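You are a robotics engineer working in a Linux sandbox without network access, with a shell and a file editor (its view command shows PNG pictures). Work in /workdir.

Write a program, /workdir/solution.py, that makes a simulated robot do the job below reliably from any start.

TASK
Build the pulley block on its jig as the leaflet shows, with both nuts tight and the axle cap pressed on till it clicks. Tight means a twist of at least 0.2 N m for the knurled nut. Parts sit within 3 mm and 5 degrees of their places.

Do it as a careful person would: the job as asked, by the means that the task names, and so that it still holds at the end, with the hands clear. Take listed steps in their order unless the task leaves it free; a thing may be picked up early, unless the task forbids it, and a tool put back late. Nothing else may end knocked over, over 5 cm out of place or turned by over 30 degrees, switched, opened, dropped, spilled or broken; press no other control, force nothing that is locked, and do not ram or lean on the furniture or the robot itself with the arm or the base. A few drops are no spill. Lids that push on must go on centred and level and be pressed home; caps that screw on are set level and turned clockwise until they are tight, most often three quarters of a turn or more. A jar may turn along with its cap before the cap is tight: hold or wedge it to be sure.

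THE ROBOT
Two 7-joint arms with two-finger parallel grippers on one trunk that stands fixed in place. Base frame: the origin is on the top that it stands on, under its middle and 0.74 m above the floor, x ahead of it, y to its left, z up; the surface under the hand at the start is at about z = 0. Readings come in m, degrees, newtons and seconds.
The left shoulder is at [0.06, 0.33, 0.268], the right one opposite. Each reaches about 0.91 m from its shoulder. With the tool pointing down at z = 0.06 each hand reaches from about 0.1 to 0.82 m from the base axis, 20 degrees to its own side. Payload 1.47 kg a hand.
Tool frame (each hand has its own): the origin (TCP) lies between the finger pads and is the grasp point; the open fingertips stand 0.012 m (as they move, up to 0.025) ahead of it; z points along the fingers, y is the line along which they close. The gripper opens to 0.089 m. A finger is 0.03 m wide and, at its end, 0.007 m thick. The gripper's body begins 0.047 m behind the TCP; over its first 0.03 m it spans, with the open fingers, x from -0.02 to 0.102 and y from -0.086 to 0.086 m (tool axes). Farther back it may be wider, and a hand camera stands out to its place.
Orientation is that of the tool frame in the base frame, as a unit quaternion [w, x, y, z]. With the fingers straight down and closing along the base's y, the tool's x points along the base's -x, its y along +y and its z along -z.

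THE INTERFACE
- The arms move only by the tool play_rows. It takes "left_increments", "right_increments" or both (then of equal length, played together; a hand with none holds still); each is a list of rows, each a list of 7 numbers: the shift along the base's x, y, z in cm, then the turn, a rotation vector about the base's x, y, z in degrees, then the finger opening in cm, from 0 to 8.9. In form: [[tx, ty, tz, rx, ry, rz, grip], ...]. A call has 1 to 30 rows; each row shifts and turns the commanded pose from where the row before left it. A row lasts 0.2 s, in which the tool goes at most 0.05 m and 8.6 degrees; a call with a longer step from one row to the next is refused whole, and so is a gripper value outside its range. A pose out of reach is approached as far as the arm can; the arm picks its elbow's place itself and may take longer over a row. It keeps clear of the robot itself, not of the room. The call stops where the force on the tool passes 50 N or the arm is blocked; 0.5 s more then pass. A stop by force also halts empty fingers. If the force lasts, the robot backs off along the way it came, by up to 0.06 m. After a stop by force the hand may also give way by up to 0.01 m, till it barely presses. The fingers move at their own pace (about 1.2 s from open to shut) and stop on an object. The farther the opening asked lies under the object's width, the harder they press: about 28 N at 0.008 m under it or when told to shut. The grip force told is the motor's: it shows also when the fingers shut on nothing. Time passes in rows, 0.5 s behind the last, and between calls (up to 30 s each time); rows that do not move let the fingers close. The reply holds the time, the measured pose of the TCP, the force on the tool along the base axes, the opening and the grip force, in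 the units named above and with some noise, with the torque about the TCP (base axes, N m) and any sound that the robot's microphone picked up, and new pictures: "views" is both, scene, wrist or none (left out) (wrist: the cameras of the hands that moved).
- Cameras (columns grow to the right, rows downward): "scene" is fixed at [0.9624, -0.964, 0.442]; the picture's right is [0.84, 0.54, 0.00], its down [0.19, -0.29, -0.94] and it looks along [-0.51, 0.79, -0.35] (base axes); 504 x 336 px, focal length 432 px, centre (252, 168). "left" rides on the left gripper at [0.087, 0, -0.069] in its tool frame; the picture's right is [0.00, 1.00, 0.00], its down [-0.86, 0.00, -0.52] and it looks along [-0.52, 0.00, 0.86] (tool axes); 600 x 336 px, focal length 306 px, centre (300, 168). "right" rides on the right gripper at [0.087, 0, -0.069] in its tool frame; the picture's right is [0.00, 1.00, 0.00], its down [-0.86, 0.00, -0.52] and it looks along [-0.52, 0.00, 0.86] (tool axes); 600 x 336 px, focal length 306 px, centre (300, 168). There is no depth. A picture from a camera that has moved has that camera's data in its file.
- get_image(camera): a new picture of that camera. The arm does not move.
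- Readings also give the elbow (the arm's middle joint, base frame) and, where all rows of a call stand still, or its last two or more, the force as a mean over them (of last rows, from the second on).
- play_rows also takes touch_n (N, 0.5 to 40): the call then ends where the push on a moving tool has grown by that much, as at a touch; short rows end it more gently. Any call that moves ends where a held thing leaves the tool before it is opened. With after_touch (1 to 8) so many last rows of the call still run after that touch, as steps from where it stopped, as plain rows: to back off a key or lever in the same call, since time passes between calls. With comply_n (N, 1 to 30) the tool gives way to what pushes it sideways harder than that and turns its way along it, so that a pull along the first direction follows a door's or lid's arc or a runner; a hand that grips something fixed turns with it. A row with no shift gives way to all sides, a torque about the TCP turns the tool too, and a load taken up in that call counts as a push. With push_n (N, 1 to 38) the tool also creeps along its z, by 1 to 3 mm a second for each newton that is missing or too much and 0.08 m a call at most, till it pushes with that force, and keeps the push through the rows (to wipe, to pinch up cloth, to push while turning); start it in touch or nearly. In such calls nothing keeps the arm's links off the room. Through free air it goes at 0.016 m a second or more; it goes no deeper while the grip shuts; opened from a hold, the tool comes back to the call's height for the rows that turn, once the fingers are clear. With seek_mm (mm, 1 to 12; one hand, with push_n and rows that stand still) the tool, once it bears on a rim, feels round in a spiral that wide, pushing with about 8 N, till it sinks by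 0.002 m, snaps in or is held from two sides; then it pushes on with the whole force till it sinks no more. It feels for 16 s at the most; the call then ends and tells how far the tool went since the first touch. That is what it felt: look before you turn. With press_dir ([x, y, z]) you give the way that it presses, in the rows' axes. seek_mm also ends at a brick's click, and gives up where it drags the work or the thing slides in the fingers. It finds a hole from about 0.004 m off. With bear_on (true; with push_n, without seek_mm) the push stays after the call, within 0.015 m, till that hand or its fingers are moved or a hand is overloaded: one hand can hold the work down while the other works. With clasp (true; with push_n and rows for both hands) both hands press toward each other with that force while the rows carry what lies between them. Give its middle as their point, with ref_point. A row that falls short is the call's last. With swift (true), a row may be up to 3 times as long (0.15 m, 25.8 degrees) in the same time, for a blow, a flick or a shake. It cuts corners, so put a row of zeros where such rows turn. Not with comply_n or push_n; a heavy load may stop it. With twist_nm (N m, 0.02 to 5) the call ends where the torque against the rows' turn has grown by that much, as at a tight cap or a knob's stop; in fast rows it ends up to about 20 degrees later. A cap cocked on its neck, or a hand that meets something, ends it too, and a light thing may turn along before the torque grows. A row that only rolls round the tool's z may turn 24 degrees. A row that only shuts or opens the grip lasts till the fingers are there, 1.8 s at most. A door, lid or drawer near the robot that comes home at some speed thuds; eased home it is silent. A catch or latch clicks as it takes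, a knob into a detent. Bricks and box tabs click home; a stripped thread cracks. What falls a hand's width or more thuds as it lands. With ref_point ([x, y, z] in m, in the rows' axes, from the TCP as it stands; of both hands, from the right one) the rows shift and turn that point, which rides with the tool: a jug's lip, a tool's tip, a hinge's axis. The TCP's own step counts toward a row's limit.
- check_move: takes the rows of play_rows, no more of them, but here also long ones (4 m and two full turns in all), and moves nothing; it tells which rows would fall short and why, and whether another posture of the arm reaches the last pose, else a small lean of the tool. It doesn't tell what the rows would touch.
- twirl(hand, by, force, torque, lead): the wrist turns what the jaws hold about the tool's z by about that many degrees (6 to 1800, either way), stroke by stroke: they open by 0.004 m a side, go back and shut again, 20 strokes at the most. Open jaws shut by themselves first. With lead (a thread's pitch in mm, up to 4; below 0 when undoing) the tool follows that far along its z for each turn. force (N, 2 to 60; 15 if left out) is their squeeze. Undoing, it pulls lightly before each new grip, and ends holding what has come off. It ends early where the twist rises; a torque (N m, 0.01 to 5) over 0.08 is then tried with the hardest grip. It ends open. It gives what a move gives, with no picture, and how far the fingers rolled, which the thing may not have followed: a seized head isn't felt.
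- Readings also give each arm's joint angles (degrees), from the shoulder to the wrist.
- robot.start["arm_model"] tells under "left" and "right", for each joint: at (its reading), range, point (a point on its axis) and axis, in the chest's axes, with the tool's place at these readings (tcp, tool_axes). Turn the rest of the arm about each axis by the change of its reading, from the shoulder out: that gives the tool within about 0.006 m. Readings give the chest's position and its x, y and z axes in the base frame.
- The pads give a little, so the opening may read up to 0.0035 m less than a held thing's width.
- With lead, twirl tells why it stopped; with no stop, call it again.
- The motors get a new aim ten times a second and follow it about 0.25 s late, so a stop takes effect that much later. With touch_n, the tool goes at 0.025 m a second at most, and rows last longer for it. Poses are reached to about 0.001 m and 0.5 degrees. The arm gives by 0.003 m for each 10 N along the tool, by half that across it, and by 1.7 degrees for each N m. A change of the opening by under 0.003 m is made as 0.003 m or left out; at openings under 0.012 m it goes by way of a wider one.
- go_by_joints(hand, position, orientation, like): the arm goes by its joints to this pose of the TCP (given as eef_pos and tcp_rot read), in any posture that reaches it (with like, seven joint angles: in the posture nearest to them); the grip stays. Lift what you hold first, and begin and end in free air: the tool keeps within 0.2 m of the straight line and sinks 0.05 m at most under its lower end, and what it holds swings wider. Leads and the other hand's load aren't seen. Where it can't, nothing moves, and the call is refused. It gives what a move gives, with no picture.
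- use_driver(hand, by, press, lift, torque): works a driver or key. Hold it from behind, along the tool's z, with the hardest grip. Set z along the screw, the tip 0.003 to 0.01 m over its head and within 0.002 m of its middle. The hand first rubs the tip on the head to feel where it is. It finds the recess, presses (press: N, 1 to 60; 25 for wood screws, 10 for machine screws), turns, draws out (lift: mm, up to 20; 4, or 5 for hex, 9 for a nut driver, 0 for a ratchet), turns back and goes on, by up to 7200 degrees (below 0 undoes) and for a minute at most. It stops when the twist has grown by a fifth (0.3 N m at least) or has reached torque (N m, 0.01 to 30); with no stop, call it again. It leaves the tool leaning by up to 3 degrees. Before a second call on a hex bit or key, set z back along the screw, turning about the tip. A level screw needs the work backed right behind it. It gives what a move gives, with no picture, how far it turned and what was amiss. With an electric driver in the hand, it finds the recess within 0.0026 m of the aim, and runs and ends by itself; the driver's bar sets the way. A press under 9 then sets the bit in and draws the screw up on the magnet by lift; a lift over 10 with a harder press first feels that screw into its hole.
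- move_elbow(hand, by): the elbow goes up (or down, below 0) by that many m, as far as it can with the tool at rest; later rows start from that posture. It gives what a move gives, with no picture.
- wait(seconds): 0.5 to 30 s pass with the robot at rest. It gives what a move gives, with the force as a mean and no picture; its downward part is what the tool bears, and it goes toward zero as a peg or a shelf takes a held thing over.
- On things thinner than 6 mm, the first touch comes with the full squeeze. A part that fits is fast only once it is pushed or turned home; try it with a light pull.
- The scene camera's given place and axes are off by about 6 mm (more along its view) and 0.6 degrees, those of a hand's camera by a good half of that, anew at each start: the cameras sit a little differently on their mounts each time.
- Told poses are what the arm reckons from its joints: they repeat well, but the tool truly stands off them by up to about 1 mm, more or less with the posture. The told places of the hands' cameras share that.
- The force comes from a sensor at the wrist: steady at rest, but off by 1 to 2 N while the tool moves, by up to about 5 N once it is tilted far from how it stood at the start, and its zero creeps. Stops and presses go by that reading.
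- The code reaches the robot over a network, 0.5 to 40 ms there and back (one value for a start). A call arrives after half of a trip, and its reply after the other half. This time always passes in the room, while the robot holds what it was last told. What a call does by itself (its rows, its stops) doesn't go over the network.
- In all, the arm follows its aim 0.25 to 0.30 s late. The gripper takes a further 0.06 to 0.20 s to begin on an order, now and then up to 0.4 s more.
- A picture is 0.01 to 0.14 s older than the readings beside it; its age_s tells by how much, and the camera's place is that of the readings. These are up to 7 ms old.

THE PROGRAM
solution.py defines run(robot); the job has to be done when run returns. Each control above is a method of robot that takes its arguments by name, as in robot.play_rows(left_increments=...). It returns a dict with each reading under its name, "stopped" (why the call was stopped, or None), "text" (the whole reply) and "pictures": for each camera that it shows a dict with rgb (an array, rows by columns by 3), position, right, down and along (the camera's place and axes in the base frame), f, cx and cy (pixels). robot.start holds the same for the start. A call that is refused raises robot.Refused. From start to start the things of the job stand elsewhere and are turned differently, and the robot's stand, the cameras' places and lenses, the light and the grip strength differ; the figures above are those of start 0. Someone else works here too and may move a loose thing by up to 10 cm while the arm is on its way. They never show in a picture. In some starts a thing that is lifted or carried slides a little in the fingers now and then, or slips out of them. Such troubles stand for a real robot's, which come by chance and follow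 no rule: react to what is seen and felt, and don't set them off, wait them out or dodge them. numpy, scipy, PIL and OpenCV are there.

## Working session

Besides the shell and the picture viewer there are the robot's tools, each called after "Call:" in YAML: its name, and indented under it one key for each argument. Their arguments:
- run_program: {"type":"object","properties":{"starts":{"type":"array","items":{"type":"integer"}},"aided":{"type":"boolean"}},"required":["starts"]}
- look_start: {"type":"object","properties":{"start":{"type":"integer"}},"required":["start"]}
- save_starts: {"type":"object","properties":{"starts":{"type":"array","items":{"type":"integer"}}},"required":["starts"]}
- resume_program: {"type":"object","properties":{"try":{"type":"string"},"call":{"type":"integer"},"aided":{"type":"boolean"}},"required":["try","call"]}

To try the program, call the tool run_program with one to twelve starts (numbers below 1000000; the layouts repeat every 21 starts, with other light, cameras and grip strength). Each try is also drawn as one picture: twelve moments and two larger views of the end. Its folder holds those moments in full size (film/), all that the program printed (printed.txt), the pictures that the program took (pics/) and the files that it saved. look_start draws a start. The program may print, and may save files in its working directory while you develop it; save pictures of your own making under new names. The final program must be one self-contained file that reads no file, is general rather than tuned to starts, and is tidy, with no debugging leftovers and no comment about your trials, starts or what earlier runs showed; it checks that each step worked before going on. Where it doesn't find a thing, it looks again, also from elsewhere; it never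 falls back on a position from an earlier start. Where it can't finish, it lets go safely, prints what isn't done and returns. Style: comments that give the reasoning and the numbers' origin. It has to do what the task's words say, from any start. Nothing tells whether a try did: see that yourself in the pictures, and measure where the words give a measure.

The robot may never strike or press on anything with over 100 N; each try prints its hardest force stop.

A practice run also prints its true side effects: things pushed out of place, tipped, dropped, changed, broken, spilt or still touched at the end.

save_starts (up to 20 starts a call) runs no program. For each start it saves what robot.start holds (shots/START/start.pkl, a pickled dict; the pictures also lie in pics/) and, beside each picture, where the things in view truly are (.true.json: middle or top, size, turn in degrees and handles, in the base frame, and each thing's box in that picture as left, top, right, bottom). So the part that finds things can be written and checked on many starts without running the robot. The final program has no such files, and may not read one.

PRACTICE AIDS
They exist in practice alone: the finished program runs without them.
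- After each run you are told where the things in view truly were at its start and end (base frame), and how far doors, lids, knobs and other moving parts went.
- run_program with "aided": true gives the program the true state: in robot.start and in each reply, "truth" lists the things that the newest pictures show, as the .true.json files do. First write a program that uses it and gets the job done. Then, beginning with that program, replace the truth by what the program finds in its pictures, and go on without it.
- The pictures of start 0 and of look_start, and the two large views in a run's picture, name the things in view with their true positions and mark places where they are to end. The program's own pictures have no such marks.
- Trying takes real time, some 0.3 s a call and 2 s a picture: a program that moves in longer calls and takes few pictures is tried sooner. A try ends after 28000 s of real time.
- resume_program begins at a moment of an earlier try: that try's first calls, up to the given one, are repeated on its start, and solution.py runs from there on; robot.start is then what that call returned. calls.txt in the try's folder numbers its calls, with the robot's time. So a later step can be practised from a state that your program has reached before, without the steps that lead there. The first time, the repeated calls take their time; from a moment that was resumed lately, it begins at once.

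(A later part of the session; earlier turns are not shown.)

```bash
cd /workdir; cat src/h_job.py
```

```text
# ---------------------------------------------------------------- handling a part

class Hand(Arm):
    """An arm with its camera, and the part that it holds, whose pose is in the tool frame."""

    def __init__(self, robot, side):
        super().__init__(robot, side)
        self.lens = Lens()
        self.jig = None     # as this arm measures it, so that the errors of its joints cancel
        self.held, self.held_width = None, 0.0

    def look(self, opening=None):
        self.move(opening=opening, hold=1, views="wrist")
        return View(self.reply, self.side, self.lens)

    def go(self, *poses, **options):
        for pose in poses:
            if not pose or not self.move(pose, **options):
                raise Trouble(self.stopped or "a pose is out of reach")

    def lower(self, pose, step, touch):
        """Go down by feel, and give the height that is left. The force reading is rough while
        the tool moves, so a stop counts only if a second go gets no farther."""
        for again in range(5):
            before = self.pose.p[2]
            if self.move(pose, step=step, touch_n=touch) or again and before - self.pose.p[2] < 0.001:
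                break
            self.check_hold()
        return self.pose.p[2] - pose.p[2]

    def press(self, force, rows, **options):
        self.move(hold=rows, push_n=force, press_dir=[0, 0, -1], **options)
        self.aim = self.pose

    def holds(self):
        return self.held is not None and self.width > self.held_width - 0.003 and "left the tool" not in (self.stopped or "")

    def check_hold(self):
        if self.held and not self.holds():
            raise Trouble(f"the {self.held.kind.name} has slipped out")

    def take(self, part, grasp):
        """From just above: go down, close, and check by the width that it is the part."""
        grip = grasp.grip
        if self.lower(grasp.pose.shifted(Z * (grasp.spare + 0.003)), 0.0025, 4) > 0.002:
            raise Trouble("a finger has met something")
        if grip is CORNER_PINCH:
            self.move(grasp.pose.shifted(-Z * 0.004), step=0.001, touch_n=2)
            self.press(2, 3)
            self.press(2, 3, opening=0.02)      # a full squeeze would flip the washer out
        else:
            if not self.move(grasp.pose, step=0.001, touch_n=2.5):
                # The tips are on the ground, and they will come forward as the jaws close.
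                self.move(self.pose.shifted(Z * (tip_reach(grip.width * MM) - tip_reach(grasp.opening))))
            self.move(opening=0)
        if abs(self.width - grip.width * MM) > 0.003:
            raise Trouble(f"the jaws have not closed on the {part.kind.name}")
        hold = self.pose.inverse() @ part.pose
        self.held = Part(part.kind, hold.shifted(-Y * hold(np.multiply(grip.point, MM))[1]))
        self.held_width = self.width

    def inspect(self):
        """See where the part is between the fingers now. One view cannot tell a small part's
        distance, so it is taken to have slid, if at all, the way its weight pulls. Gives how far."""
        view, kind, hold = self.look(), self.held.kind, self.held.pose
        self.check_hold()

        def slid(x):
            return Pose(hold.p + x[:3] * MM, turn(x[3:]) @ hold.R)

        spread = [0, 0, 6, 0, 0, 0] if kind.radius < 0.02 else [0.3, 1, 6, 0.1, 1, 4 * (not kind.round)]
        fits = [fit([view], kind.shape, kind.colour, lambda x: view.tool @ slid(x), spread, slides, reaches)
                for slides, reaches in (((), (3, 2, 1.5)), ((18, 5), (6, 3, 2, 1.5)))]
        x, score = fits[1] if fits[1][1] > fits[0][1] + 0.05 else fits[0]
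        if score > 0.2:
            self.held = Part(kind, slid(x), score)
        return self.held.pose.p[2] - hold.p[2]

    def release(self, play=0.008):
        self.held = None
        self.move(opening=self.width + play, hold=1)

    def thread(self, seated, entry):
        """Bring the held part over its pin, which it meets entry above its seat, and down.
        Where it bears on a rim, feel round for the hole. Gives the height that is left."""
        self.go(seated.shifted(Z * (entry + 0.007)))
        for force in (3, 5, 8, 0):
            mouth = seated.shifted(Z * max(entry - 0.005, -0.002))
            if self.pose.p[2] < mouth.p[2] + 0.001 or self.lower(mouth, 0.0012, 2.5) < 0.001:
                self.lower(seated.shifted(-Z * 0.002), 0.003, 4)
            self.check_hold()
            left = self.pose.p[2] - seated.p[2]
            if left < 0.002 or not force:
                return left
            self.press(force, 1, seek_mm=3)
            self.check_hold()
            if self.pose.p[2] - seated.p[2] < left - 0.0015:
                seated = self.pose.at_height(seated.p[2])


# ---------------------------------------------------------------- the job

def leaflet_steps():
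    """A layer is a bush high, and a plate closes it."""
    steps, level = [], CHEEK_TOP
    for right, left, top in ((SPACER, SPACER, DIVIDER), (EYE, HOOK, DIVIDER), (SPACER, SPACER, CHEEK)):
        steps += [Step(BUSH, 0, level), Step(SHEAVE, 0, level), Step(right, -1, level), Step(left, 1, level),
                  Step(top, 0, level + BUSH.height)]
        level += BUSH.height + top.height
    steps += [Step(WASHER, pin, level) for pin in (-1, 1)] + [Step(NUT, pin, level + WASHER.height) for pin in (-1, 1)]
    return steps + [Step(CAP, 0, level + 0.0005)]


# How far above its seat a part comes to rest by itself (felt): the nut at the start of the
# thread, the cap at its snap, and the washer when the fingertips beside it meet the cheek.
SHORT_OF_SEAT = {NUT: 0.0105, CAP: 0.004, WASHER: 0.004}
TIGHT = 0.3             # N m; half as much again as the task asks
THREAD_PITCH = 1.25     # mm, of an M8 stud
TRIES = 15


class Job:
    def __init__(self, robot):
        self.robot = robot
        self.hands = {side: Hand(robot, side) for side in SIDES}
        self.hand = self.hands["right"]     # the one at work; the other waits at its side
        self.bench = None
        self.todo = leaflet_steps()
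        self.failed = []    # poses of grasps that have not worked
        self.leads = []     # where to look first for a part that has gone astray

    def park(self):
        self.hand.fly(Pose(np.array([0.36, 0.5 * SIDES[self.hand.side], 0.2]), attitude(0)))

    def use(self, side):
        if side != self.hand.side:
            self.park()
            self.hand = self.hands[side]
        return self.hand

    def side_for(self, point):
        """Near the middle either arm will do."""
        return self.hand.side if abs(point[1]) < 0.1 else "left" if point[1] > 0 else "right"

    def rise(self):
        hand = self.hand
        if hand.aim.p[2] < HOVER - 0.01:
            hand.go(*self.bench.way_up(hand.side, hand.aim)[::2], step=0.025)

    def survey(self):
        """Four views by each hand cover its half of the bench. Then each camera is calibrated on the jig."""
        views = {side: [] for side in SIDES}
        for side, sign in SIDES.items():
            hand = self.use(side)
            for x, y, pitch in ((0.39, 0.13, 0), (0.52, 0.13, 25), (0.52, 0.45, 25), (0.39, 0.45, 0)):
                hand.fly(Pose(np.array([x, y * sign, 0.24]), attitude(0, pitch)))
                views[side].append(hand.look())
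        jig = locate(views["left"] + views["right"], "wood", JIG_BOXES[0][2:4], 90)
        for side in ("right", "left"):
            self.calibrate(self.use(side), jig)
            for view in views[side]:
                view.correct(self.hand.lens.errors)
                view.mask_fingers()
        self.bench = Bench(views["left"] + views["right"], self.hand.jig)

    def calibrate(self, hand, jig):
        for aslant in (0, 25, -25):
            views = []
            for yaw, (offset, z) in product((0, 180), (([0.01, -0.05, 0], 0.155), ([0.03, 0.05, 0], 0.2))):
                axes = jig.R @ attitude(yaw + aslant)
                pose = nearest_pose(hand.side, Pose(jig.p + axes @ offset + Z * z, axes))
                if pose:
                    hand.fly(pose)
                    views.append(hand.look())
            errors, hand.jig, score = calibrate(views, jig)
            if len(views) > 2 and score > FAIR_SCORE:
                hand.lens.errors = errors
                return
        raise Trouble("the studded cheek was not found on the jig")

    def search(self, kind, widest):
        """Look for a part that is not on the list: at the leads, then ever farther from them,
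        each place from two sides."""
        leads, self.leads = self.leads or [self.bench.jig.pose.p], []
        raster = [np.array([x, y, 0]) for x, y in product((0.19, 0.34, 0.48, 0.62), np.arange(-0.6, 0.61, 0.2))
                  if x > 0.2 or abs(y) > 0.1]
        tours = [(min(apart(spot, lead) for lead in leads) + 0.12 * bool(aslant), spot * [1, 1, 0], aslant)
                 for spot, aslant in product(leads + raster, (0, 130))]
        known = [part.pose.p for part in self.bench.loose if part.kind is kind]
        for distance, spot, aslant in sorted(tours, key=lambda tour: tour[0]):
            if distance > widest:
                break
            side = self.side_for(spot)
            axes = attitude(heading(spot - shoulder(side)) + aslant)
            poses = [self.bench.hover(side, Pose(spot + axes @ [0.03, across, 0], axes)) for across in (-0.04, 0.04)]
            if not all(poses):
                continue
            hand, views = self.use(side), []
            for pose in poses:
                hand.fly(pose)
                views.append(hand.look(WIDEST))
            for part in self.bench.study(views, kind, spot, 0.2):
                if all(apart(part.pose.p, other) > 0.012 for other in known):
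                    return part
        return None

    def choose(self, step):
        """The part for this step. One that has gone astray comes first, as it may lie in the way;
        then one that overhangs another part."""
        def rank(part):
            others = [other.points() for other in self.bench.loose if other.pose.p[2] < part.pose.p[2] - 0.005]
            covers = any(cover(part.kind.discs, part.pose.inverse()(points)).min() < 15 for points in others)
            return part.score + part.sure + 0.3 * covers - 0.5 * sum(apart(old.p, part.pose.p) < 0.03 for old in self.failed)

        def listed():
            return [part for part in self.bench.loose if part.kind is step.kind]

        part = self.search(step.kind, 0.2 if listed() else np.inf) if self.leads or not listed() else None
        return part or max(listed(), key=rank, default=None)

    def look_closely(self, part, grasp):
        """Measure a part from two places on the way down to it. Their sight lines should
        cross at 20 degrees; of the places that do, the one farthest from the leaflet is taken."""
        hand, bench, point = self.use(grasp.side), self.bench, part.pose.p
        _, close, above = bench.way_up(hand.side, grasp.pose)

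        def merit(pose):
            return bench.in_sight(pose, point), min(angle(pose(MOUNT.p) - point, close(MOUNT.p) - point), 20), pose.p[0]

        ahead = heading(above.R[:, 0])
        besides = [bench.hover(hand.side, above.shifted(turn(Z * (ahead + toward)) @ X * 0.067).at_height(0))
                   for toward in (115, -115, 90, -90, 45, -45, 0)]
        hand.fly(max(filter(None, besides), key=merit, default=above))
        views = [hand.look(grasp.opening)]
        bench.note(views[0])
        hand.go(above, close)
        views.append(hand.look())
        bench.loose = [other for other in bench.loose if other.kind is not part.kind or apart(other.pose.p, point) > 0.012]
        found = bench.study(views, part.kind, point, 0.025, part.pose)
        if not found:
            raise Trouble(f"the {part.kind.name} is not where it was seen")
        return min(found, key=lambda other: apart(other.pose.p, point))

    def pick(self, part, grasp, step):
        """Pick a part up, and give the grasp; None if a close look shows that there is none.
        If it calls for quite another grasp, the part is looked at again from there."""
        for _ in range(3):
            self.leads = [part.pose.p]
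            self.failed.append(grasp.pose)
            part, planned = self.look_closely(part, grasp), grasp
            self.failed.pop()
            grasp = plan_grasp(self.bench, part, step, self.failed, planned)
            if grasp and grasp.side == planned.side and turned(planned.pose.R, grasp.pose.R) < 20:
                low, close, above = self.bench.way_up(grasp.side, grasp.pose)
                self.failed.append(grasp.pose)
                self.bench.loose.remove(part)
                self.hand.go(close, low, opening=grasp.opening)
                self.hand.take(part, grasp)
                self.hand.go(low, step=0.002 if grasp.grip is CORNER_PINCH else 0.01)
                self.hand.check_hold()
                self.failed.pop()
                self.hand.go(close, above, step=0.025)
                return grasp
            self.rise()
            if not grasp:
                break
        self.leads = []
        return None

    def set_down(self, near):
        """Put the held part on a free place, as upright as the hand can bring it."""
        hand = self.hand
        pose = plan_rest(self.bench, hand.side, hand.held, hand.width, Pose(near, hand.pose.R))
        low, close, above = self.bench.way_up(hand.side, pose)
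        hand.fly(above)
        hand.go(close, low)
        hand.check_hold()
        if hand.move(pose.shifted(Z * 0.005), step=0.003, touch_n=4):
            hand.move(pose.shifted(-Z * 0.002), step=0.001, touch_n=2)
        kind, place = hand.held.kind, hand.pose @ hand.held.pose
        hand.release()
        self.rise()
        if abs(place.R[2, 2]) > 0.85:
            self.bench.loose.append(Part(kind, Pose(place.p, UPRIGHT) if kind.round else place, FAIR_SCORE + 0.1, True))
            self.leads = []
        else:
            self.leads = [place.p]

    def drag(self, part):
        """Press shut fingertips on a part and draw it to where there is more room. It follows
        once they press much harder than it weighs."""
        self.bench.loose.remove(part)
        self.leads = [part.pose.p]
        if not part.sure:
            return
        self.failed.append(part.pose)
        side, pose, shift = plan_drag(self.bench, part, self.failed)
        self.failed.append(pose)
        hand, (low, close, above) = self.use(side), self.bench.way_up(side, pose)
        hand.fly(above)
        hand.move(opening=0)
        hand.go(close, low)
        if abs(hand.lower(pose.shifted(-Z * 0.008), 0.002, 3) - 0.008) < 0.007:
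            hand.press(9, 3)
            hand.press(9, 0, pose=hand.pose.shifted(shift), step=0.004)
            self.leads = [part.pose.p + shift]
        self.rise()

    def is_on_pin(self, part, step, above=0.0):
        """Has a part come down its pin, to no more than above over its seat? A plate also has
        to be the right way round; the eye and the hook are turned afterwards."""
        kind, target = step.kind, step.target(self.hand.jig)
        off = part.pose(kind.hole) - target(kind.hole)
        askew = abs(wrap(heading(part.pose.R[:, 0]) - heading(target.R[:, 0])))
        askew = min(askew, 180 - askew) if kind is DIVIDER else askew * (not kind.round)
        return (part.score > FAIR_SCORE and np.hypot(*off[:2]) < 0.004 and -0.0025 < off[2] < above + 0.002
                and part.pose.tilt < 8 and askew < (60 if any(kind.hole) else 8))

    def seen_on_pin(self, step):
        """Rise, and fit the part on its pin in a new view: its height, and its turn if that is free."""
        hand, kind = self.hand, step.kind
        target, pivot = step.target(hand.jig), Pose(np.array(kind.hole, float), UPRIGHT)
        hand.go(hand.aim.at_height(HOVER), step=0.02)
        view = hand.look(WIDEST)
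        for part in self.bench.built:
            if part.pose.p[2] > step.seat + kind.height:
                view.mask(part.points())

        def reading(askew, reaches):
            def place(x):
                return (target @ pivot).nudged([*x[:5], x[5] + askew]) @ pivot.inverse()

            x, score = fit([view], kind.shape, kind.colour, place, [0, 0, 5, 0, 0, 5 * any(kind.hole)], (), reaches)
            return Part(kind, place(x), score)

        starts = product(range(-48, 49, 8) if any(kind.hole) else [0], ((3, 2, 1.5), (12, 8, 4, 2, 1.5)))
        return max((reading(*start) for start in starts), key=lambda part: part.score)

    def straighten(self, step):
        """The eye and the hook can swing on their studs till the nuts are tight. One that is seen
        over 1.5 degrees off is taken between the jaws, which then close where it belongs."""
        hand, kind = self.use(self.side_for(step.target(self.hand.jig).p)), step.kind
        target = step.target(hand.jig)
        grip = max(GRIPS[kind], key=lambda grip: grip.width)
        # The fingers stand 7 mm farther out than the middle of the bow, to be clear of the plates.
        point = np.multiply(grip.point, MM) - 0.007 * unit(kind.hole) + Z * (tip_reach(grip.width * MM) - 0.005)
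        inward = heading(kind.hole)
        jaws = max((Pose(point, attitude(yaw)) for yaw in (inward + 180, inward)),
                   key=lambda jaws: bool(posture(hand.side, target @ jaws)))
        hand.fly((target @ jaws).shifted(target.R @ kind.hole).at_height(HOVER))
        seen = self.seen_on_pin(step)
        if seen.score < FAIR_SCORE or turned(seen.pose.R, target.R) > 1.5:
            start = seen.pose.at_height(target.p[2]) @ jaws
            hand.go(start.at_height(HOVER), start.shifted(Z * 0.06), opening=(grip.width + 16) * MM, hold=3)
            if hand.lower(start, 0.004, 4) > 0.002:
                raise Trouble("a finger has met something")
            hand.go(target @ jaws, step=0.003)
            hand.move(opening=(grip.width - 4) * MM)
            found = abs(hand.width - grip.width * MM) < 0.002
            hand.release()
            self.rise()
            if not found:
                raise Trouble(f"the {kind.name} was not felt in its place")
        return True

    def tighten(self, step):
        """Run the nut down till the twist is reached, and see that it was the washer that stopped it."""
        hand = self.hand
        centre = step.target(hand.jig).p
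        for _ in range(5):      # a call makes almost three turns, and the thread takes about seven
            hand.held = None
            hand.read(self.robot.twirl(hand=hand.side, by=1800, force=15, torque=TIGHT, lead=THREAD_PITCH))
            hand.aim, hand.opening = hand.pose, hand.width
            if hand.stopped:
                break
            # The tips must stay 2 mm over the nut's final seat, or they would rub on the cheek.
            z = max(hand.pose.p[2], step.seat + 0.002 + tip_reach(2 * NUT.radius))
            hand.go(Pose(np.append(centre[:2], z), attitude(heading(hand.pose.R[:, 0]))))
        if "rose to the torque" not in (hand.stopped or ""):
            raise Trouble(f"the nut has not come tight: {hand.stopped}")
        return self.is_on_pin(self.seen_on_pin(step), step)

    def clicks(self, force):
        """Press, and listen for the cap's snap."""
        hand = self.hand
        hand.press(force, 14)
        clicked = "snap" in (hand.reply.get("heard") or "")
        hand.move(hand.pose.shifted(Z * 0.006))     # the arm gives by 8 mm under such a push
        return clicked

    def finish(self, part, step):
        """Complete a step whose part is on its pin but not in the hand."""
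        kind, self.leads = step.kind, [part.pose.p]
        if any(kind.hole):
            return self.straighten(step)
        if kind not in (NUT, CAP):
            return True
        # The jaws go round the nut; shut, they press on the cap's top.
        opening, depth = (0.04, 0.004) if kind is NUT else (0, -CAP.height / 2)
        hand = self.use(self.side_for(part.pose.p))
        pose = step.tool_pose(hand.side, hand.jig, Pose(np.zeros(3), UPSIDE_DOWN))
        hand.fly(pose.at_height(HOVER))
        hand.move(opening=opening)
        hand.lower(pose.at_height(part.pose.p[2] + tip_reach(opening) - depth), 0.002, 4)
        home = self.is_on_pin(part, step)
        return (self.tighten(step) if kind is NUT else self.clicks(34)) or home

    def mount(self, step):
        """Put the held part in its place. It is there if it was felt to land at the right height,
        or else is seen there."""
        hand, kind = self.hand, step.kind
        hand.fly(step.tool_pose(hand.side, hand.jig, hand.held.pose).at_height(HOVER))
        # A hook that slides also tips, and its long boss then binds on the stud.
        tipped = hand.inspect() > 0.002 and kind is HOOK
        seated = is_square(kind, hand.held.pose) and step.tool_pose(hand.side, hand.jig, hand.held.pose)
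        if tipped or not seated:
            raise Trouble(f"the {kind.name} has shifted between the fingers")
        short = SHORT_OF_SEAT.get(kind, 0)
        entry = (AXLE_TOP if kind.round and not step.pin else STUD_TOP) - step.seat - short
        left = hand.thread(seated.shifted(Z * short), entry)
        if left > min(entry - 0.003, 0.008):
            raise Trouble(f"the {kind.name} has not gone down its pin")
        part = Part(kind, hand.pose @ hand.held.pose)
        self.leads = [part.pose.p]
        if kind is NUT:
            return self.tighten(step)
        clicked = kind is CAP and self.clicks(28)       # such fits take up to 24 N
        hand.release(0.005 if kind is HOOK else 0.008)
        self.rise()
        if kind is CAP:
            return clicked or self.finish(part, step)
        return (abs(left) < 0.0025 or self.is_on_pin(self.seen_on_pin(step), step)) and self.finish(part, step)

    def attempt(self, step):
        """One go at a step; True if it is done. A go may also end with the part put somewhere handier."""
        part = self.choose(step)
        if part is None:
            raise Lost(f"no {step.kind.name} was found on the bench")
        if self.is_on_pin(part, step, SHORT_OF_SEAT.get(step.kind, 0)):
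            self.bench.loose.remove(part)
            return self.finish(part, step)
        misses = sum(apart(old.p, part.pose.p) < 0.035 for old in self.failed)
        grasp = misses % 4 < 3 and plan_grasp(self.bench, part, step, self.failed)
        if not grasp:
            return self.drag(part)
        grasp, hand = self.pick(part, grasp, step), self.hand
        if not grasp:
            return False
        if not (grasp.grip.firm and is_square(step.kind, hand.held.pose)):
            return self.set_down(hand.pose.p)
        if not step.tool_pose(hand.side, hand.jig, hand.held.pose):
            return self.set_down(hand.jig.p)    # where the other arm can take over
        return self.mount(step)

    def recover(self):
        """After a mishap: end up hovering with an empty hand. If no free place can be reached
        for a held part, it is lowered onto whatever is under it."""
        hand = self.hand
        for last in (False, False, True):
            try:
                if hand.holds() and not last:
                    self.rise()
                    return self.set_down(hand.pose.p)
                if hand.holds():
                    hand.lower(hand.pose.at_height(0), 0.004, 3)
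                if hand.held:
                    self.leads = [hand.pose.p] + [(hand.pose.p + lead) / 2 for lead in self.leads[:1]] + self.leads
                    hand.held = None
                if hand.opening < hand.width:
                    hand.release()
                return self.rise()
            except (Trouble, self.robot.Refused) as trouble:
                print("while getting clear:", trouble)

    def persist(self, action, step):
        """Go at something till it has worked."""
        self.failed, self.leads = [], []
        for _ in range(TRIES):
            try:
                if action(step):
                    return self.rise()
                self.rise()
            except (Trouble, self.robot.Refused) as trouble:
                print(f"{step}: {trouble}")
                self.recover()
        raise Lost(f"the {step} has not worked in {TRIES} goes")

    def do(self, step):
        if step.kind is NUT and self.bench.built[-1].kind is not NUT:
            for swinging in leaflet_steps():
                if any(swinging.kind.hole):
                    self.persist(self.straighten, swinging)
        self.persist(self.attempt, step)
        self.bench.built.append(Part(step.kind, step.target(self.bench.jig.pose)))


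def run(robot):
    job = Job(robot)
    try:
        job.survey()
        while job.todo:
            job.do(job.todo[0])
            job.todo.pop(0)
    except (Lost, Trouble, robot.Refused) as trouble:
        print(f"Stopped: {trouble}. Not done: {'; '.join(map(str, job.todo))}.")
    else:
        print("The pulley block is built.")
    try:
        job.park()
    except (Trouble, robot.Refused) as trouble:
        print("The arm stays where it is:", trouble)
```

```bash
cd /workdir/dev; for f in n1.py n2.py a_.py ed.py mk.sh wrap.py v.py s.py p.py; do echo "=== $f"; cat $f; done
```

```text
=== n1.py
from s import *
K={k.name:k for k in KINDS}
def lies(kind,step):
    ways=[(UPRIGHT,kind.height/2)]+[(UPSIDE_DOWN,kind.height/2)]*(not kind.two_faced)
    return ways+[(turn(Z*t)@turn(Y*90),kind.radius) for t in range(0,180,step)]*bool(kind.radius<kind.height)
def likeness(v,uv,normals,colour):
    edge,inside=v.support(uv,normals,colour)
    return (edge+.6*inside-.4*sample(v.maps[colour],uv+3*normals)).mean(-1)
def sweep(views,kind,places,most=6):
    shifts,found=sheet(0,0,10,10,0,1.3),[]
    for place,(axes,z) in product(places,lies(kind,20)):
        pose,total=Pose(place+Z*z,axes),0
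        for v in views:
            _,uv,normals=v.outline(kind.shape,pose)
            total+=likeness(v,uv[::2]+(v.project(pose.p+shifts)-v.project(pose.p))[:,None],normals[::2],kind.colour)
        found.append((total.max()/2,pose.shifted(shifts[total.argmax()])))
    out=[]
    for s,p in sorted(found,key=lambda x:-x[0]):
        if all(apart(p.p,o.p)>.01 for _,o in out): out.append((s,p))
        if len(out)==most: break
    return out
def tops(ground):
    g=ground[np.argsort(-ground[:,2])];_,i=np.unique((g[:,:2]/.004).round(),axis=0,return_index=True);return g[i]
def places(B,near,within):
    ground=np.vstack([t.points() for t in [B.jig]+B.racks+B.built]+[sheet(near[0]/MM,near[1]/MM,within/MM,within/MM,0,4)])
    g=tops(ground[apart(ground.T,near)<within]);return np.unique((g/[.02,.02,.001]).round(),axis=0)*[.02,.02,.001]
if __name__=='__main__':
  C=pickle.load(open('cases.pkl','rb'))
  for c in C:
    k=K[c['kind']]
    if not k.round or (c['plain'] and c['obs'][0][4]): continue
    o=c['obs'][0];V=[pic(c['run'],o[1]-1),pic(c['run'],o[1])];p=np.array(c['t']['centre'])
    B=state(c['run'],o[2])['bench'];[B.mask(v) for v in V];t=time.time();P=places(B,p,.12);r=sweep(V,k,P,10)
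    d=[np.linalg.norm(q.p-p)*1e3 for _,q in r];i=int(np.argmin(d))
    print(f"{c['run'][2]}.{c['run'][9:]}/{o[1]} {c['kind']} z{p[2]*1e3:.0f}t{c['t']['tilt']} #{i} d{d[i]:.0f} {r[i][0]:.2f}|{r[int(i==0)][0]:.2f} {time.time()-t:.1f}s",end='; ')
=== n2.py
from n1 import *
import random
def ident(views,kind,guess,floors):
    def reading(axes,z,spread,doubt,slides=(12,4)):
        sight=guess.p-views[-1].camera.p
        part=match(views,kind,Pose(guess.p+sight*(z-guess.p[2])/sight[2],axes),spread,slides)
        return part.score-doubt,part
    lying=60<guess.tilt<120
    R=[reading(guess.R,f+(kind.radius if lying else kind.height/2),[10,10,0,0,0,10*(lying or not kind.round)],0,sl) for f in floors for sl in ((),(12,4))]
    if all(s<(.7 if kind.height<.005 else .55) for s,_ in R):
        R.append(reading(guess.R,guess.p[2],[15]*3+[15*(kind.radius>.01)]*3,.06))
        base=UPRIGHT if lying else guess.R
        R+=[reading(turn(turn(Z*t)@X*lean)@base,guess.p[2],[15]*6,.1) for lean,step in ((25,60),(60,30)) for t in range(0,360,step)]
    return R
def feats(views,part):
    F=[]
    for v in views:
        _,uv,n=v.outline(part.kind.shape,part.pose);c=sample(v.clear,uv)>.5
        if c.mean()<.3: F.append([np.nan]*7);continue
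        uv,n=uv[c],n[c];off=v.nearest_edges(uv,n,2);near=np.nan_to_num(np.exp(-.5*((off-np.clip(np.nanmedian(np.append(off,0)),-.5,.5))/.8)**2))
        e,i=v.support(uv,n,part.kind.colour);o=sample(v.maps[part.kind.colour],uv+3*n)
        st=np.linalg.norm(sample(v.lab,uv+1.5*n)-sample(v.lab,uv-1.5*n),axis=1)
        P=v.project(part.points());fill=sample(v.maps[part.kind.colour],P*.8+.2*P.mean(0)).mean()
        F.append([(e.clip(0)*near).mean(),e.mean(),i.mean(),o.mean(),np.median(st),np.percentile(st,25),fill])
    return np.array(F)
if __name__=='__main__':
  C=pickle.load(open('cases.pkl','rb'));D=pickle.load(open('pairs.pkl','rb'));IX={(d['run'],d['n']):d for d in D}
  J=[IX[c['run'],o[1]] for c in C for o in c['obs'][:1+(not c['plain'])]]
  random.seed(1)
  for k in K: W=[d for d in D if d['wide'] and d['kind']==k and abs(d['near'][0]-.44)<.12 and -.35<d['near'][1]<.25];J+=random.sample(W,min(len(W),12))
  J=list({(d['run'],d['n']):d for d in J}.values());out=[]
  for d in J[int(sys.argv[1])::2]:
    k=K[d['kind']];V=[pic(d['run'],d['n']-1),pic(d['run'],d['n'])];B=state(d['run'],d['step'])['bench'];[B.mask(v) for v in V];t=time.time()
    G=[('b',g) for g in sightings(V,k) if apart(g.p,d['near'])<.12]
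    if k.round: G+=[('s',g) for s,g in sweep(V,k,places(B,d['near'],.12),5)]
    ground=np.vstack([x.points() for x in [B.jig]+B.racks+B.built])
    for src,g in G:
        tp=np.unique(np.append(ground[apart(ground.T,g.p)<k.radius+.004,2],0).round(3));fl=tp[np.abs(tp+k.height/2-g.p[2])<.014+k.radius/5]
        R=sorted(ident(V,k,g,fl),key=lambda x:-x[0])[:4]
        out.append(dict(d=d,src=src,R=[(s,p.pose.p,p.pose.R,p.score,feats(V,p)) for s,p in R]))
    print(d['kind'],len(G),round(time.time()-t,1),flush=True)
  pickle.dump(out,open(f'cand{sys.argv[1]}.pkl','wb'))
=== a_.py
from s import *
LEAFLET_HALF, LEAFLET_PROFILE = (97, 210), ([-97, -51, 97], [0, 265, 4])
def on_leaflet(xy):
    return np.c_[xy[:, :2], np.interp(xy[:, 0], *LEAFLET_PROFILE)] * MM
def locate_leaflet(views):
    rough, shifts = locate(views, "white", LEAFLET_HALF, 0), sheet(0, 0, 40, 50, 0, 3)
    def border(margin):
        x, y = np.add(LEAFLET_HALF, margin)
        return on_leaflet(np.vstack([line((0, -y), (x, -y), 14), line((x, -y), (x, y), 28), line((x, y), (0, y), 14)]))
    def best_place(yaw):
        pose, contrast = rough.nudged([0, 0, 0, 0, 0, yaw]), 0
        for view in views:
            inner, outer = (view.project(pose(border(margin)) + shifts[:, None]) for margin in (-2.5, 3.5))
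            greener = sample(view.lab, inner)[..., 1] - sample(view.lab, outer)[..., 1]
            contrast += (greener.clip(-12, 12) * sample(view.maps["bench"] * view.clear, outer) * sample(view.clear, inner)).sum(1)
        return contrast.max(), pose.shifted(shifts[contrast.argmax()])
    return max(map(best_place, np.arange(-10, 10.1, 0.7)), key=lambda scored: scored[0])
for run in runs('021*')+runs('020*'):
    B=state(run)['bench'];V=[pic(run,n) for n in range(8)];t=time.time()
    s,P=locate_leaflet(V);print(run[2:3],run[9:],short(fp(P)),round(s),round(time.time()-t,1),end='; ')
=== ed.py

import os; os.chdir('/workdir/src')
A,B,C,D,E,F,G,H = sorted(f for f in os.listdir('.') if f.endswith('.py'))
def sub(f, a, b):
    s=open(f).read(); assert s.count(a)==1, (f,a,s.count(a)); open(f,'w').write(s.replace(a,b))
def between(f, start, end, new):
    s=open(f).read(); assert s.count(start)==1,(f,start,s.count(start)); i=s.index(start); j=s.index(end,i+1) if end else len(s); open(f,'w').write(s[:i]+new+s[j:])
=== mk.sh
#!/bin/bash
# mk.sh [extra files]: builds solution.py
cd /workdir; cat src/*.py "$@" > solution.py; python -m py_compile solution.py && wc -l solution.py
=== wrap.py


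# ================= development wrapper =================
import pickle, time, traceback
LOG = open('log.txt', 'w'); N = [0]; T = [0]; CALL = [0]
def log(*a):
    print(f'[{T[0]:.0f}s c{CALL[0]}]', *a, file=LOG, flush=True)
def fp(P): return f"({P.p[0]*1e3:.1f} {P.p[1]*1e3:.1f} {P.p[2]*1e3:.1f} y{heading(P.R[:,0]):.1f} t{P.tilt:.1f})"
def fo(o):
    if isinstance(o, Pose): return fp(o)
    if isinstance(o, Part): return f"{o.kind.name}{fp(o.pose)}s{o.score:.2f}"
    if isinstance(o, Grasp): return f"G{o.side}{fp(o.pose)}o{o.opening*1e3:.0f} c{o.cost:.0f}"
    if isinstance(o, Kind): return o.name
    if isinstance(o, (list, tuple)): return '[' + ' '.join(map(fo, o)) + ']'
    if isinstance(o, (float, np.floating)): return f'{o:.4f}'
    if isinstance(o, np.ndarray): return str(o.round(3))
    if isinstance(o, (View, Job, Hand, Bench)): return ''
    return str(o)
def trace(owner, name, extra=lambda *a: '', args=True):
    f = owner[name] if isinstance(owner, dict) else getattr(owner, name)
    def g(*a, **k):
        t = time.process_time()
        try: r = f(*a, **k)
        except Exception as e:
            log(name, fo(a) if args else '', 'RAISED', str(e)[:150]); raise
        log(name, fo(a) if args else '', '->', fo(r), extra(*a), f'cpu{time.process_time()-t:.1f}'); return r
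    owner.__setitem__(name, g) if isinstance(owner, dict) else setattr(owner, name, g)
hs = lambda h, *a: f"{fp(h.pose)} w{h.width*1e3:.1f} F{h.force} {fo(h.held)} {h.reply.get('heard','')}"
for n in ('take', 'inspect', 'thread', 'lower', 'press'): trace(Hand, n, hs, n in ('press', 'thread'))
for n in ('choose', 'search', 'set_down', 'seen_on_pin', 'tighten', 'clicks', 'attempt', 'recover', 'drag', 'straighten', 'finish'): trace(Job, n)
trace(Bench, 'study'); trace(globals(), 'plan_grasp', args=False); trace(globals(), 'plan_rest'); trace(globals(), 'plan_drag', args=False); trace(globals(), 'calibrate', args=False); trace(globals(), 'locate', args=False)
trace(Job, 'survey', lambda j: '\n   ' + '\n   '.join(map(fo, j.bench.loose)))
class Spy:
    def __init__(s, r): s.r = r; s.start = r.start; s.Refused = r.Refused; s.hard = None
    def __getattr__(s, n):
        def f(**k):
            L = getattr(s.r, n)(**k); T[0] = L['time_s']; CALL[0] += 1
            if L.get('pictures'):
                M = dict(L); M['pictures'] = {c: dict(p, rgb=cv2.imencode('.png', np.asarray(p['rgb']))[1]) for c, p in L['pictures'].items()}
                pickle.dump(M, open(f'{N[0]:03d}.pkl', 'wb')); log('pic', N[0]); N[0] += 1
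            st = L.get('stopped')
            if n == 'twirl' or st and not k.get('touch_n'): log('  ', n, st, L.get('fingers rolled', ''), [L[x + '_eef_pos'] for x in SIDES if x == k.get('hand') or x + '_increments' in k])
            if L.get('heard'): log('   heard', L['heard'])
            h = L.get('hardest press of base, trunk or arm so far')
            if h != s.hard: s.hard = h; log('   ARM PRESS', h); print('ARM PRESS', h, T[0])
            return L
        return f
_do = Job.do
def do(self, step):
    state = dict(bench=self.bench, todo=len(self.todo), side=self.hand.side, hands={s: (h.lens, h.jig) for s, h in self.hands.items()})
    def enc(o):
        if isinstance(o, Kind): return ('K', o.name)
        if isinstance(o, (Bench, Pose, Part, Fixture, Lens)): return ('O', type(o).__name__, enc(o.__dict__))
        if isinstance(o, dict): return {k: enc(v) for k, v in o.items()}
        if isinstance(o, (list, tuple)): return [enc(v) for v in o]
        return o
    pickle.dump(enc(state), open(f'state{20-len(self.todo):02d}.st', 'wb'))
    log('======', 20 - len(self.todo), step); _do(self, step)
Job.do = do
_run = run
def run(robot):
    try: _run(Spy(robot))
    except Exception: print(traceback.format_exc()[-900:])
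    print('t', T[0], 'calls', CALL[0], 'pics', N[0])
=== v.py
import glob,pickle,sys,time,os
_src=''.join(open(f).read() for f in sorted(glob.glob('/workdir/src/*.py')))
open('/tmp/all.py','w').write(_src);sys.path.insert(0,'/tmp')
from all import *
from u import grid,crop,files
np.set_printoptions(precision=3,suppress=True,linewidth=170)
RUNS={'009':.05,'014':-.05,'015_start22':.05,'015_start28':-.05,'015_start32':0,'015_start35':.15,'015_start40':.05,'015_start30':-.05,'008_start0':-.05,'008_start21':-.05,'008_start42':-.05,'008_start63':-.05}
CAL=pickle.load(open('/workdir/dev/cal.pkl','rb')) if os.path.exists('/workdir/dev/cal.pkl') else {}
def view(f,run=None):
    L=pickle.load(open(f,'rb'));s=list(L['pictures'])[0];ln=Lens()
    if run and (run,s) in CAL: ln.errors=CAL[run,s]
    v=View(L,s,ln);v.truth=L.get('truth',[]);v.side=s;v.name=f.split('/')[-1][:-4];v.reply=L;return v
def draw(v,shape,pose,size=200,txt='',gamma=1):
    _,uv,n=v.outline(shape,pose);c=(uv.min(0)+uv.max(0))/2;s=size/(np.ptp(uv,axis=0).max()*1.15+12)
    I=cv2.warpAffine((255*(v.rgb[:,:,::-1].clip(0,255)/255)**gamma).astype(np.uint8),np.array([[s,0,size/2-s*c[0]],[0,s,size/2-s*c[1]]]),(size,size),flags=cv2.INTER_CUBIC)
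    for p,k in zip((uv-c)*s+size/2,sample(v.clear,uv)): cv2.circle(I,tuple(p.round().astype(int).tolist()),1,(255,0,0) if k>.5 else (0,0,255),-1)
    cv2.putText(I,txt,(2,12),0,.4,(0,255,255),1);return I
import all as A, re
exec(open('/workdir/dev/wrap.py').read().split("def trace")[0].replace("open('log.txt', 'w')","None"))
def dec(o):
    if isinstance(o,tuple) and o[0]=='K': return [k for k in KINDS if k.name==o[1]][0]
    if isinstance(o,tuple) and o[0]=='O':
        x=object.__new__(getattr(A,o[1]));x.__dict__.update(dec(o[2]));return x
    if isinstance(o,dict): return {k:dec(v) for k,v in o.items()}
    if isinstance(o,list): return [dec(v) for v in o]
    return o
_ST={}
def state(run,n=0): return dec(pickle.load(open(f'/workdir/runs/{run}/state{n:02d}.st','rb')))
def pic(run,n):
    L=pickle.load(open(f'/workdir/runs/{run}/{n:03d}.pkl','rb'));s=list(L['pictures'])[0]
    L['pictures'][s]['rgb']=cv2.imdecode(L['pictures'][s]['rgb'],1)
    if run not in _ST: _ST[run]=dec(pickle.load(open(sorted(glob.glob(f'/workdir/runs/{run}/state*.st'))[0],'rb')))['hands']
    v=View(L,s,_ST[run][s][0]);v.truth=L.get('truth',[]);v.side=s;v.name=f'{run[-7:]}/{n}';v.reply=L;v.jig=_ST[run][s][1];return v
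def logged(run,pat):
    "yields (last pic no, line)"
    n=-1
    for l in open(f'/workdir/runs/{run}/log.txt'):
        m=re.search(r'\] pic (\d+)',l)
        if m: n=int(m[1])
        elif re.search(pat,l): yield n,l
def full(v,items=(),s=1):
    I=cv2.resize(v.rgb[:,:,::-1].clip(0,255).astype(np.uint8),None,fx=s,fy=s,interpolation=cv2.INTER_CUBIC)
    for p in items:
        _,uv,n=v.outline(p.kind.shape,p.pose)
        for q,k in zip(uv,sample(v.clear,uv)): cv2.circle(I,tuple(((q+.5)*s-.5).round().astype(int).tolist()),1,(255,0,0) if k>.5 else (0,0,255),-1)
    cv2.putText(I,v.name,(2,14),0,.5,(0,255,255),1);return I
def runs(pat): return [p.split('/')[-2] for p in sorted(glob.glob(f'/workdir/runs/{pat}/log.txt'))]
def tr(v,word): return ' '.join(f"T({t['centre'][0]*1e3:.0f} {t['centre'][1]*1e3:.0f} {t['centre'][2]*1e3:.0f} y{t['yaw']:.0f} t{t['tilt']} z{t['foot_top_z'][0]*1e3:.0f}-{t['foot_top_z'][1]*1e3:.0f})" for t in v.truth if word in t['name'])
=== s.py
from v import *
NM={'bush':'bush','sheave':'sheave','spacer':'spacer','divider':'divider','rope eye':'eye','hook':'hook','outer cheek':'outer','washer':'washer','nut':'nut','cap':'cap'}
def truth(run,n): return pickle.load(open(f'/workdir/runs/{run}/{n:03d}.pkl','rb')).get('truth',[])
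def ft(t): return f"T({t['centre'][0]*1e3:.0f} {t['centre'][1]*1e3:.0f} {t['centre'][2]*1e3:.0f} t{t['tilt']})"
def short(s): return re.sub(r'(-?\d+)\.\d(?=[ )])',r'\1',s).replace(' y0 t0','').replace(' y-0 t0','').replace(' t0)',')')
def show(run,step,maxl=14,after='DROP'):
    on=False;out=[];cur='';go=after is None
    L=list(logged(run,'.'))
    for n,l in L:
        if '======' in l:
            on=int(l.split()[3])==step
            if on: kind=re.search(r'====== \d+ (.*) on the',l)[1]
            continue
        if not on: continue
        l=re.sub(r' +cpu.*','',l.split('] ',1)[1].strip()) if '] ' in l else l;w=l.split()[0]
        if w=='DROP': out=[];cur='DROP '+short(l[l.index('u='):]);continue
        res=short(l.split('->')[-1].strip()).replace(kind,'')
        if w=='study':
            near=np.array(re.search(r'\[\s*([-\d. e]+)\]',l[l.index(kind):])[1].split(),float);wide='0.2000' in l
            T=[t for t in truth(run,n) if NM[kind] in t['name'] and apart(t['centre'],near)<(.2 if wide else .04)]
            cur+=f" {'S' if wide else 'C'}{n}{res}{''.join(map(ft,T))}"
        elif w=='choose': cur+=' ch'+res
        elif w=='plan_grasp': cur+=' '+res.replace('Gleft','Gl').replace('Gright','Gr').replace('None','G-')
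        elif w=='take' and 'RAISED' not in l: cur+=' took'
        elif w in('plan_rest','plan_drag') and 'RAISED' not in l: cur+=f' {w[5:]}{res}'
        elif w=='thread': cur+=' thr'+res[:7]
        elif w=='seen_on_pin': cur+=f' pin{n}'+res
        elif w=='attempt': out.append(cur+' => '+(l.split('RAISED')[1][:40] if 'RAISED' in l else res));cur=''
    print('##',run,step,kind);[print(' ',o[:420]) for o in out[:maxl]]
if __name__=='__main__':
    for a in sys.argv[3:]:
        s,k=a.split('/');show(f'{sys.argv[1]}_start{s}',int(k),int(sys.argv[2]))
=== p.py
from s import *
def sheet_(items,cols=2,s=1):
    out=[]
    for a in items:
        st,n,*w=a.split('/');v=pic(f'{RUN}_start{st}',int(n));I=full(v,s=s)
        for t in v.truth:
            if w and w[0] in t['name']: cv2.circle(I,tuple((v.project(np.array(t['centre']))*s).astype(int).tolist()),int(22*s),(255,0,255),1)
        out.append(I)
    while len(out)%cols: out.append(out[0]*0)
    cv2.imwrite('/workdir/view/a.png',np.vstack([np.hstack(out[i:i+cols]) for i in range(0,len(out),cols)]))
if __name__=='__main__':
    RUN=sys.argv[1];sheet_(sys.argv[2:])
```

```bash
cd /workdir/dev; for f in n3.py n4.py n5.py n6.py n7.py x_drop.py x_nonut.py; do echo "=== $f"; cat $f; done; ls /workdir /workdir/runs 2>/dev/null | head -60; du -sh /workdir; df -h /workdir | tail -1
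```

```text
=== n3.py
from n1 import *
import warnings;warnings.simplefilter('ignore')
A_=pickle.load(open('cand0.pkl','rb'))+pickle.load(open('cand1.pkl','rb'))
BS={};out=[]
def solid(f,pts,m):
    l=f.pose.inverse()(pts)/MM;return any(((np.abs(l[:,:2]-b[:2])<np.array(b[2:4])-m).all(1)&(l[:,2]<b[4]-m)).any() for b in f.boxes)
for a in A_:
    d=a['d'];k=K[d['kind']];key=d['run'],d['step']
    if key not in BS:
        B=state(*key)['bench'];BS={key:(B,cKDTree(np.vstack([B.fixed]+[p.points() for p in B.built+[q for q in B.loose if q.kind.radius>1.5*k.radius or q.kind.radius>.04]])))}
    B,T=BS[key]
    for s,p,R,sc,F in a['R']:
        P=Part(k,Pose(p,R),sc);pts=P.points()
        ok=pts[:,2].min()>-.004 and min(pts[:,2].min(),T.query(pts)[0].min())<.004 and not any(solid(f,pts,3) for f in [B.jig]+B.racks)
        if ok: break
    if not ok: continue
    if any(o.contains(p) and o.kind.radius>=k.radius or o.kind is k and np.linalg.norm(o.pose.p-p)<.008 for o in B.built): continue
    dist=min([np.linalg.norm(p-t['centre']) for t in d['truth']]+[np.linalg.norm(p-q.pose.p)+.003 for q in B.loose if q.kind is k and q.score>.5 and d['nt']>=16]+[1])
    out.append(dict(run=d['run'],n=d['n'],kind=k.name,p=p,R=R,tilt=P.pose.tilt,sc=sc,s=s,F=F,dist=dist,src=a['src']))
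U=[]
for o in sorted(out,key=lambda o:-o['s']):
    if not any(u['n']==o['n'] and u['run']==o['run'] and apart(u['p'],o['p'])<.014 for u in U): U.append(o)
pickle.dump(U,open('cands.pkl','wb'))
for k in K:
    t=sorted(o['sc'] for o in U if o['kind']==k and o['dist']<.008);g=sorted((o['sc'] for o in U if o['kind']==k and o['dist']>.012),reverse=True)
    print(k,len(t),'true',np.round(t[:10],2),'ghost',len(g),np.round(g[:12],2))
G=sorted([o for o in U if o['dist']>.012],key=lambda o:-o['sc'])[:40];I=[]
for o in G:
    v=pic(o['run'],o['n']);I.append(draw(v,K[o['kind']].shape,Pose(o['p'],o['R']),128,f"{o['kind'][:6]} {o['sc']:.2f} t{o['tilt']:.0f}"))
cv2.imwrite('../view/a.png',np.vstack([np.hstack(I[i:i+10]) for i in range(0,40,10)]))
=== n4.py
from n2 import *
out=[]
for run in (runs('021*')+runs('020*'))[int(sys.argv[1])::2]:
    B=state(run,0)['bench'];T=[];V=[pic(run,n) for n in range(8)]
    for n in range(16):
        T+=[t for t in truth(run,n) if all(t['name']!=u['name'] or apart(t['centre'],u['centre'])>.004 for u in T)]
    for n,v in enumerate(V):
        B.mask(v)
        for k in KINDS:
            for g in blobs(v,k):
                P=match([v],k,g,[10,10,0,0,0,10],(6,))
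                if P.score<.2 or not B.can_lie(P,v) or B.jig.spans(P.pose.p,.003) or (k not in USUAL_HEIGHT and any(r.spans(P.pose.p,.003) for r in B.racks)): continue
                d=min([apart(P.pose.p,t['centre']) for t in T if NM[k.name] in t['name']]+[1]);o=min(T,key=lambda t:apart(P.pose.p,t['centre']))
                out.append(dict(run=run,n=n,kind=k.name,p=P.pose.p,R=P.pose.R,sc=P.score,F=feats([v],P),dist=d,on=o['name'] if apart(P.pose.p,o['centre'])<max(o['size'][:2])/2+.012 else ''))
pickle.dump(out,open(f'gl{sys.argv[1]}.pkl','wb'))
=== n5.py
from n1 import *
import warnings;warnings.simplefilter('ignore')
G=pickle.load(open('gl0.pkl','rb'))+pickle.load(open('gl1.pkl','rb'));U=pickle.load(open('cands.pkl','rb'))
for name,D in (('glance',G),('pairs',U)):
  print(name,'  [edge, edgesigned, inside, outside, step, step25, fill]')
  for k in K:
    t=[o for o in D if o['kind']==k and o['dist']<.006 and o['sc']>.3];g=[o for o in D if o['kind']==k and o['dist']>.03 and .28<o['sc']<.7]
    f=lambda L,q:np.nanpercentile([np.nanmean(o['F'],0) for o in L],q,axis=0).round(2) if L else ''
    print(f'{k[:7]:7}',len(t),np.percentile([o['sc'] for o in t],[5,25]).round(2),f(t,4),'| g',len(g),f(g,60))
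    if name=='glance': print('       ',[(round(o['sc'],2),o['on'][-6:]) for o in sorted(g,key=lambda o:-o['sc'])[:6]])
=== n6.py
from n1 import *
import warnings;warnings.simplefilter('ignore')
U=[o for o in pickle.load(open('cands.pkl','rb')) if o['sc']>.26 and (o['dist']<.008 or o['dist']>.012 and o['sc']<.7)]
U+=[dict(run='021_start105',n=90,kind='rope eye',p=np.array([.6376,.1512,.008]),R=turn(Z*134.7),dist=1,sc=.36,s=.36,tilt=0)]
last=None
for o in sorted(U,key=lambda o:(o['run'],o['n'])):
    if last!=(o['run'],o['n']): last=o['run'],o['n'];V=[pic(o['run'],o['n']-1),pic(o['run'],o['n'])];B=state(o['run'])['bench'];[B.mask(v) for v in V]
    k=K[o['kind']];o['P']=[]
    for v in V:
        _,uv,n=v.outline(k.shape,Pose(o['p'],o['R']));c=sample(v.clear,uv)
        off=v.nearest_edges(uv,n,2);near=np.nan_to_num(np.exp(-.5*((off-np.clip(np.nanmedian(np.append(off,0)),-.5,.5))/.8)**2))
        e,i=v.support(uv,n,k.colour);st=np.linalg.norm(sample(v.lab,uv+1.5*n)-sample(v.lab,uv-1.5*n),axis=1)
        o['P'].append((c,near,e,i,st,sample(v.maps[k.colour],uv+3*n)))
pickle.dump(U,open('cp.pkl','wb'))
=== n7.py
from n1 import *
U=pickle.load(open('cp.pkl','rb'))
def sc(o,f,mn):
    S=[]
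    for c,near,e,i,st,out in o['P']:
        n=max(c.sum(),.5*len(c));S.append(f(c,near,e,i,st,out).sum()/n*ramp(i.sum()/n,-.1,.5))
    t=min(o['tilt'],180-o['tilt'])
    return np.mean(S)*(1-mn)+mn*min(S)-(0 if t<8 else .02 if t>89.5 else .06 if t<42 else .15)
for name,f in dict(now=lambda c,n,e,i,s,o:e.clip(0)*n, signed=lambda c,n,e,i,s,o:e.clip(0)*n+e.clip(None,0), blank=lambda c,n,e,i,s,o:e.clip(0)*n-.5*c*ramp(s,7,3),both=lambda c,n,e,i,s,o:e.clip(0)*n-.5*c*ramp(e,.15,0),b1=lambda c,n,e,i,s,o:e.clip(0)*n-c*ramp(e,.1,0)).items():
  for mn in (0,.5):
    print(f'{name:7}',mn,end=' ')
    for k in ('bush','spacer','washer','nut','cap','rope eye','sheave'):
        t=[sc(o,f,mn) for o in U if o['kind']==k and o['dist']<.008];g=[sc(o,f,mn) for o in U if o['kind']==k and o['dist']>.008] or [0]
        print(k[:4],(np.percentile(t,[3,10,30])*100).astype(int),(np.percentile(g,[90,100])*100).astype(int),end=' ')
    print()
=== x_drop.py
import random, builtins
RND = random.Random(); P_DROP = 0.6; PINPICS = True; DROPPED = set(); STATS = []
def print(*a, **k):
    builtins.print(*a, **k) if 'file' in k else log('PRINT', *a)
_mount = Job.mount
def mount(self, step):
    h = self.hand
    if str(step) in DROPPED or RND.random() > P_DROP:
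        DROPPED.add(str(step)); return _mount(self, step)
    DROPPED.add(str(step)); STATS.append(step)
    a, b = h.aim, step.tool_pose(h.side, h.jig, h.held.pose).at_height(HOVER)
    u = float(np.clip(RND.uniform(-.15, 1.1), 0, 1)); d = b.p - a.p; L = np.linalg.norm(d); v = unit(d) * .035 * (0 < u < 1) * min(1, 4 * u * (1 - u) + .2)
    p = a.p + d * u - v
    P = next((P for P in (Pose(p, R) for R in ([b.R, a.R] if u > .5 else [a.R, b.R]) + [attitude(heading(p - shoulder(h.side)))]) if posture(h.side, P)), a)
    if 0 < u < 1:
        Q = Pose(p, turn(Z * RND.uniform(-30, 30)) @ P.R); P = Q if posture(h.side, Q) else P
    if u > 0: h.fly(P)
    w = h.width
    rows = [[*(v * 100).tolist(), 0, 0, 0, (w + .004) * 100]] * 3
    h.move(opening=w - .0015, hold=1)
    h.read(h.robot.play_rows(**{h.side + '_increments': rows})); h.aim = h.pose
    h.move(opening=0)
    log('DROP', step, f'u={u:.2f}', fp(h.pose))
    raise Trouble('dropped by the harness')
Job.mount = mount
_do2 = Job.do
def do2(self, step):
    t = T[0]
    try: _do2(self, step); ok = 'ok'
    except Lost as e: log('LOST', e); builtins.print('LOST', e); ok = 'LOST'
    log('RESULT', step, ok, 'drop' if step in STATS else 'plain', f'{T[0]-t:.0f}s')
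    if PINPICS:
        spot = step.target(self.hand.jig).p * [1, 1, 0]; side = self.side_for(spot); R = attitude(heading(spot - shoulder(side))); h = self.use(side)
        for c in (-.04, .04): h.fly(self.bench.hover(side, Pose(spot + R @ [.03, c, 0], R))); h.look(WIDEST)
        log('PINPICS', 20 - len(self.todo))
Job.do = do2
_run2 = run
def run(robot):
    RND.seed(int(np.asarray(robot.start['pictures']['scene']['rgb']).sum()))
    _run2(robot); builtins.print('drops', len(STATS), 't', T[0])
=== x_nonut.py
def _tighten(self, step):
    self.hand.release(); return True
Job.tighten = _tighten
/workdir:
__pycache__
dev
pics
runs
shots
solution.py
src
start0
view

/workdir/runs:
003_start0
004_start0
005_start0
006_start0
007_start0
007_start21
008_start0
008_start21
008_start42
008_start63
009_start5
010_start5
011_start5
012_start5
013_start5
014_start84
015_start22
015_start28
015_start30
015_start32
015_start35
015_start40
016_start0
016_start2
017_start1
017_start11
017_start14
017_start19
017_start21
017_start7
018_start10
018_start12
018_start13
018_start3
018_start4
018_start6
018_start8
018_start9
019_start15
019_start16
019_start17
019_start18
019_start20
019_start8
020_start10
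020_start12
020_start13
7.6G	/workdir
/dev/vda        252G  9.0G   73G  11% /
```

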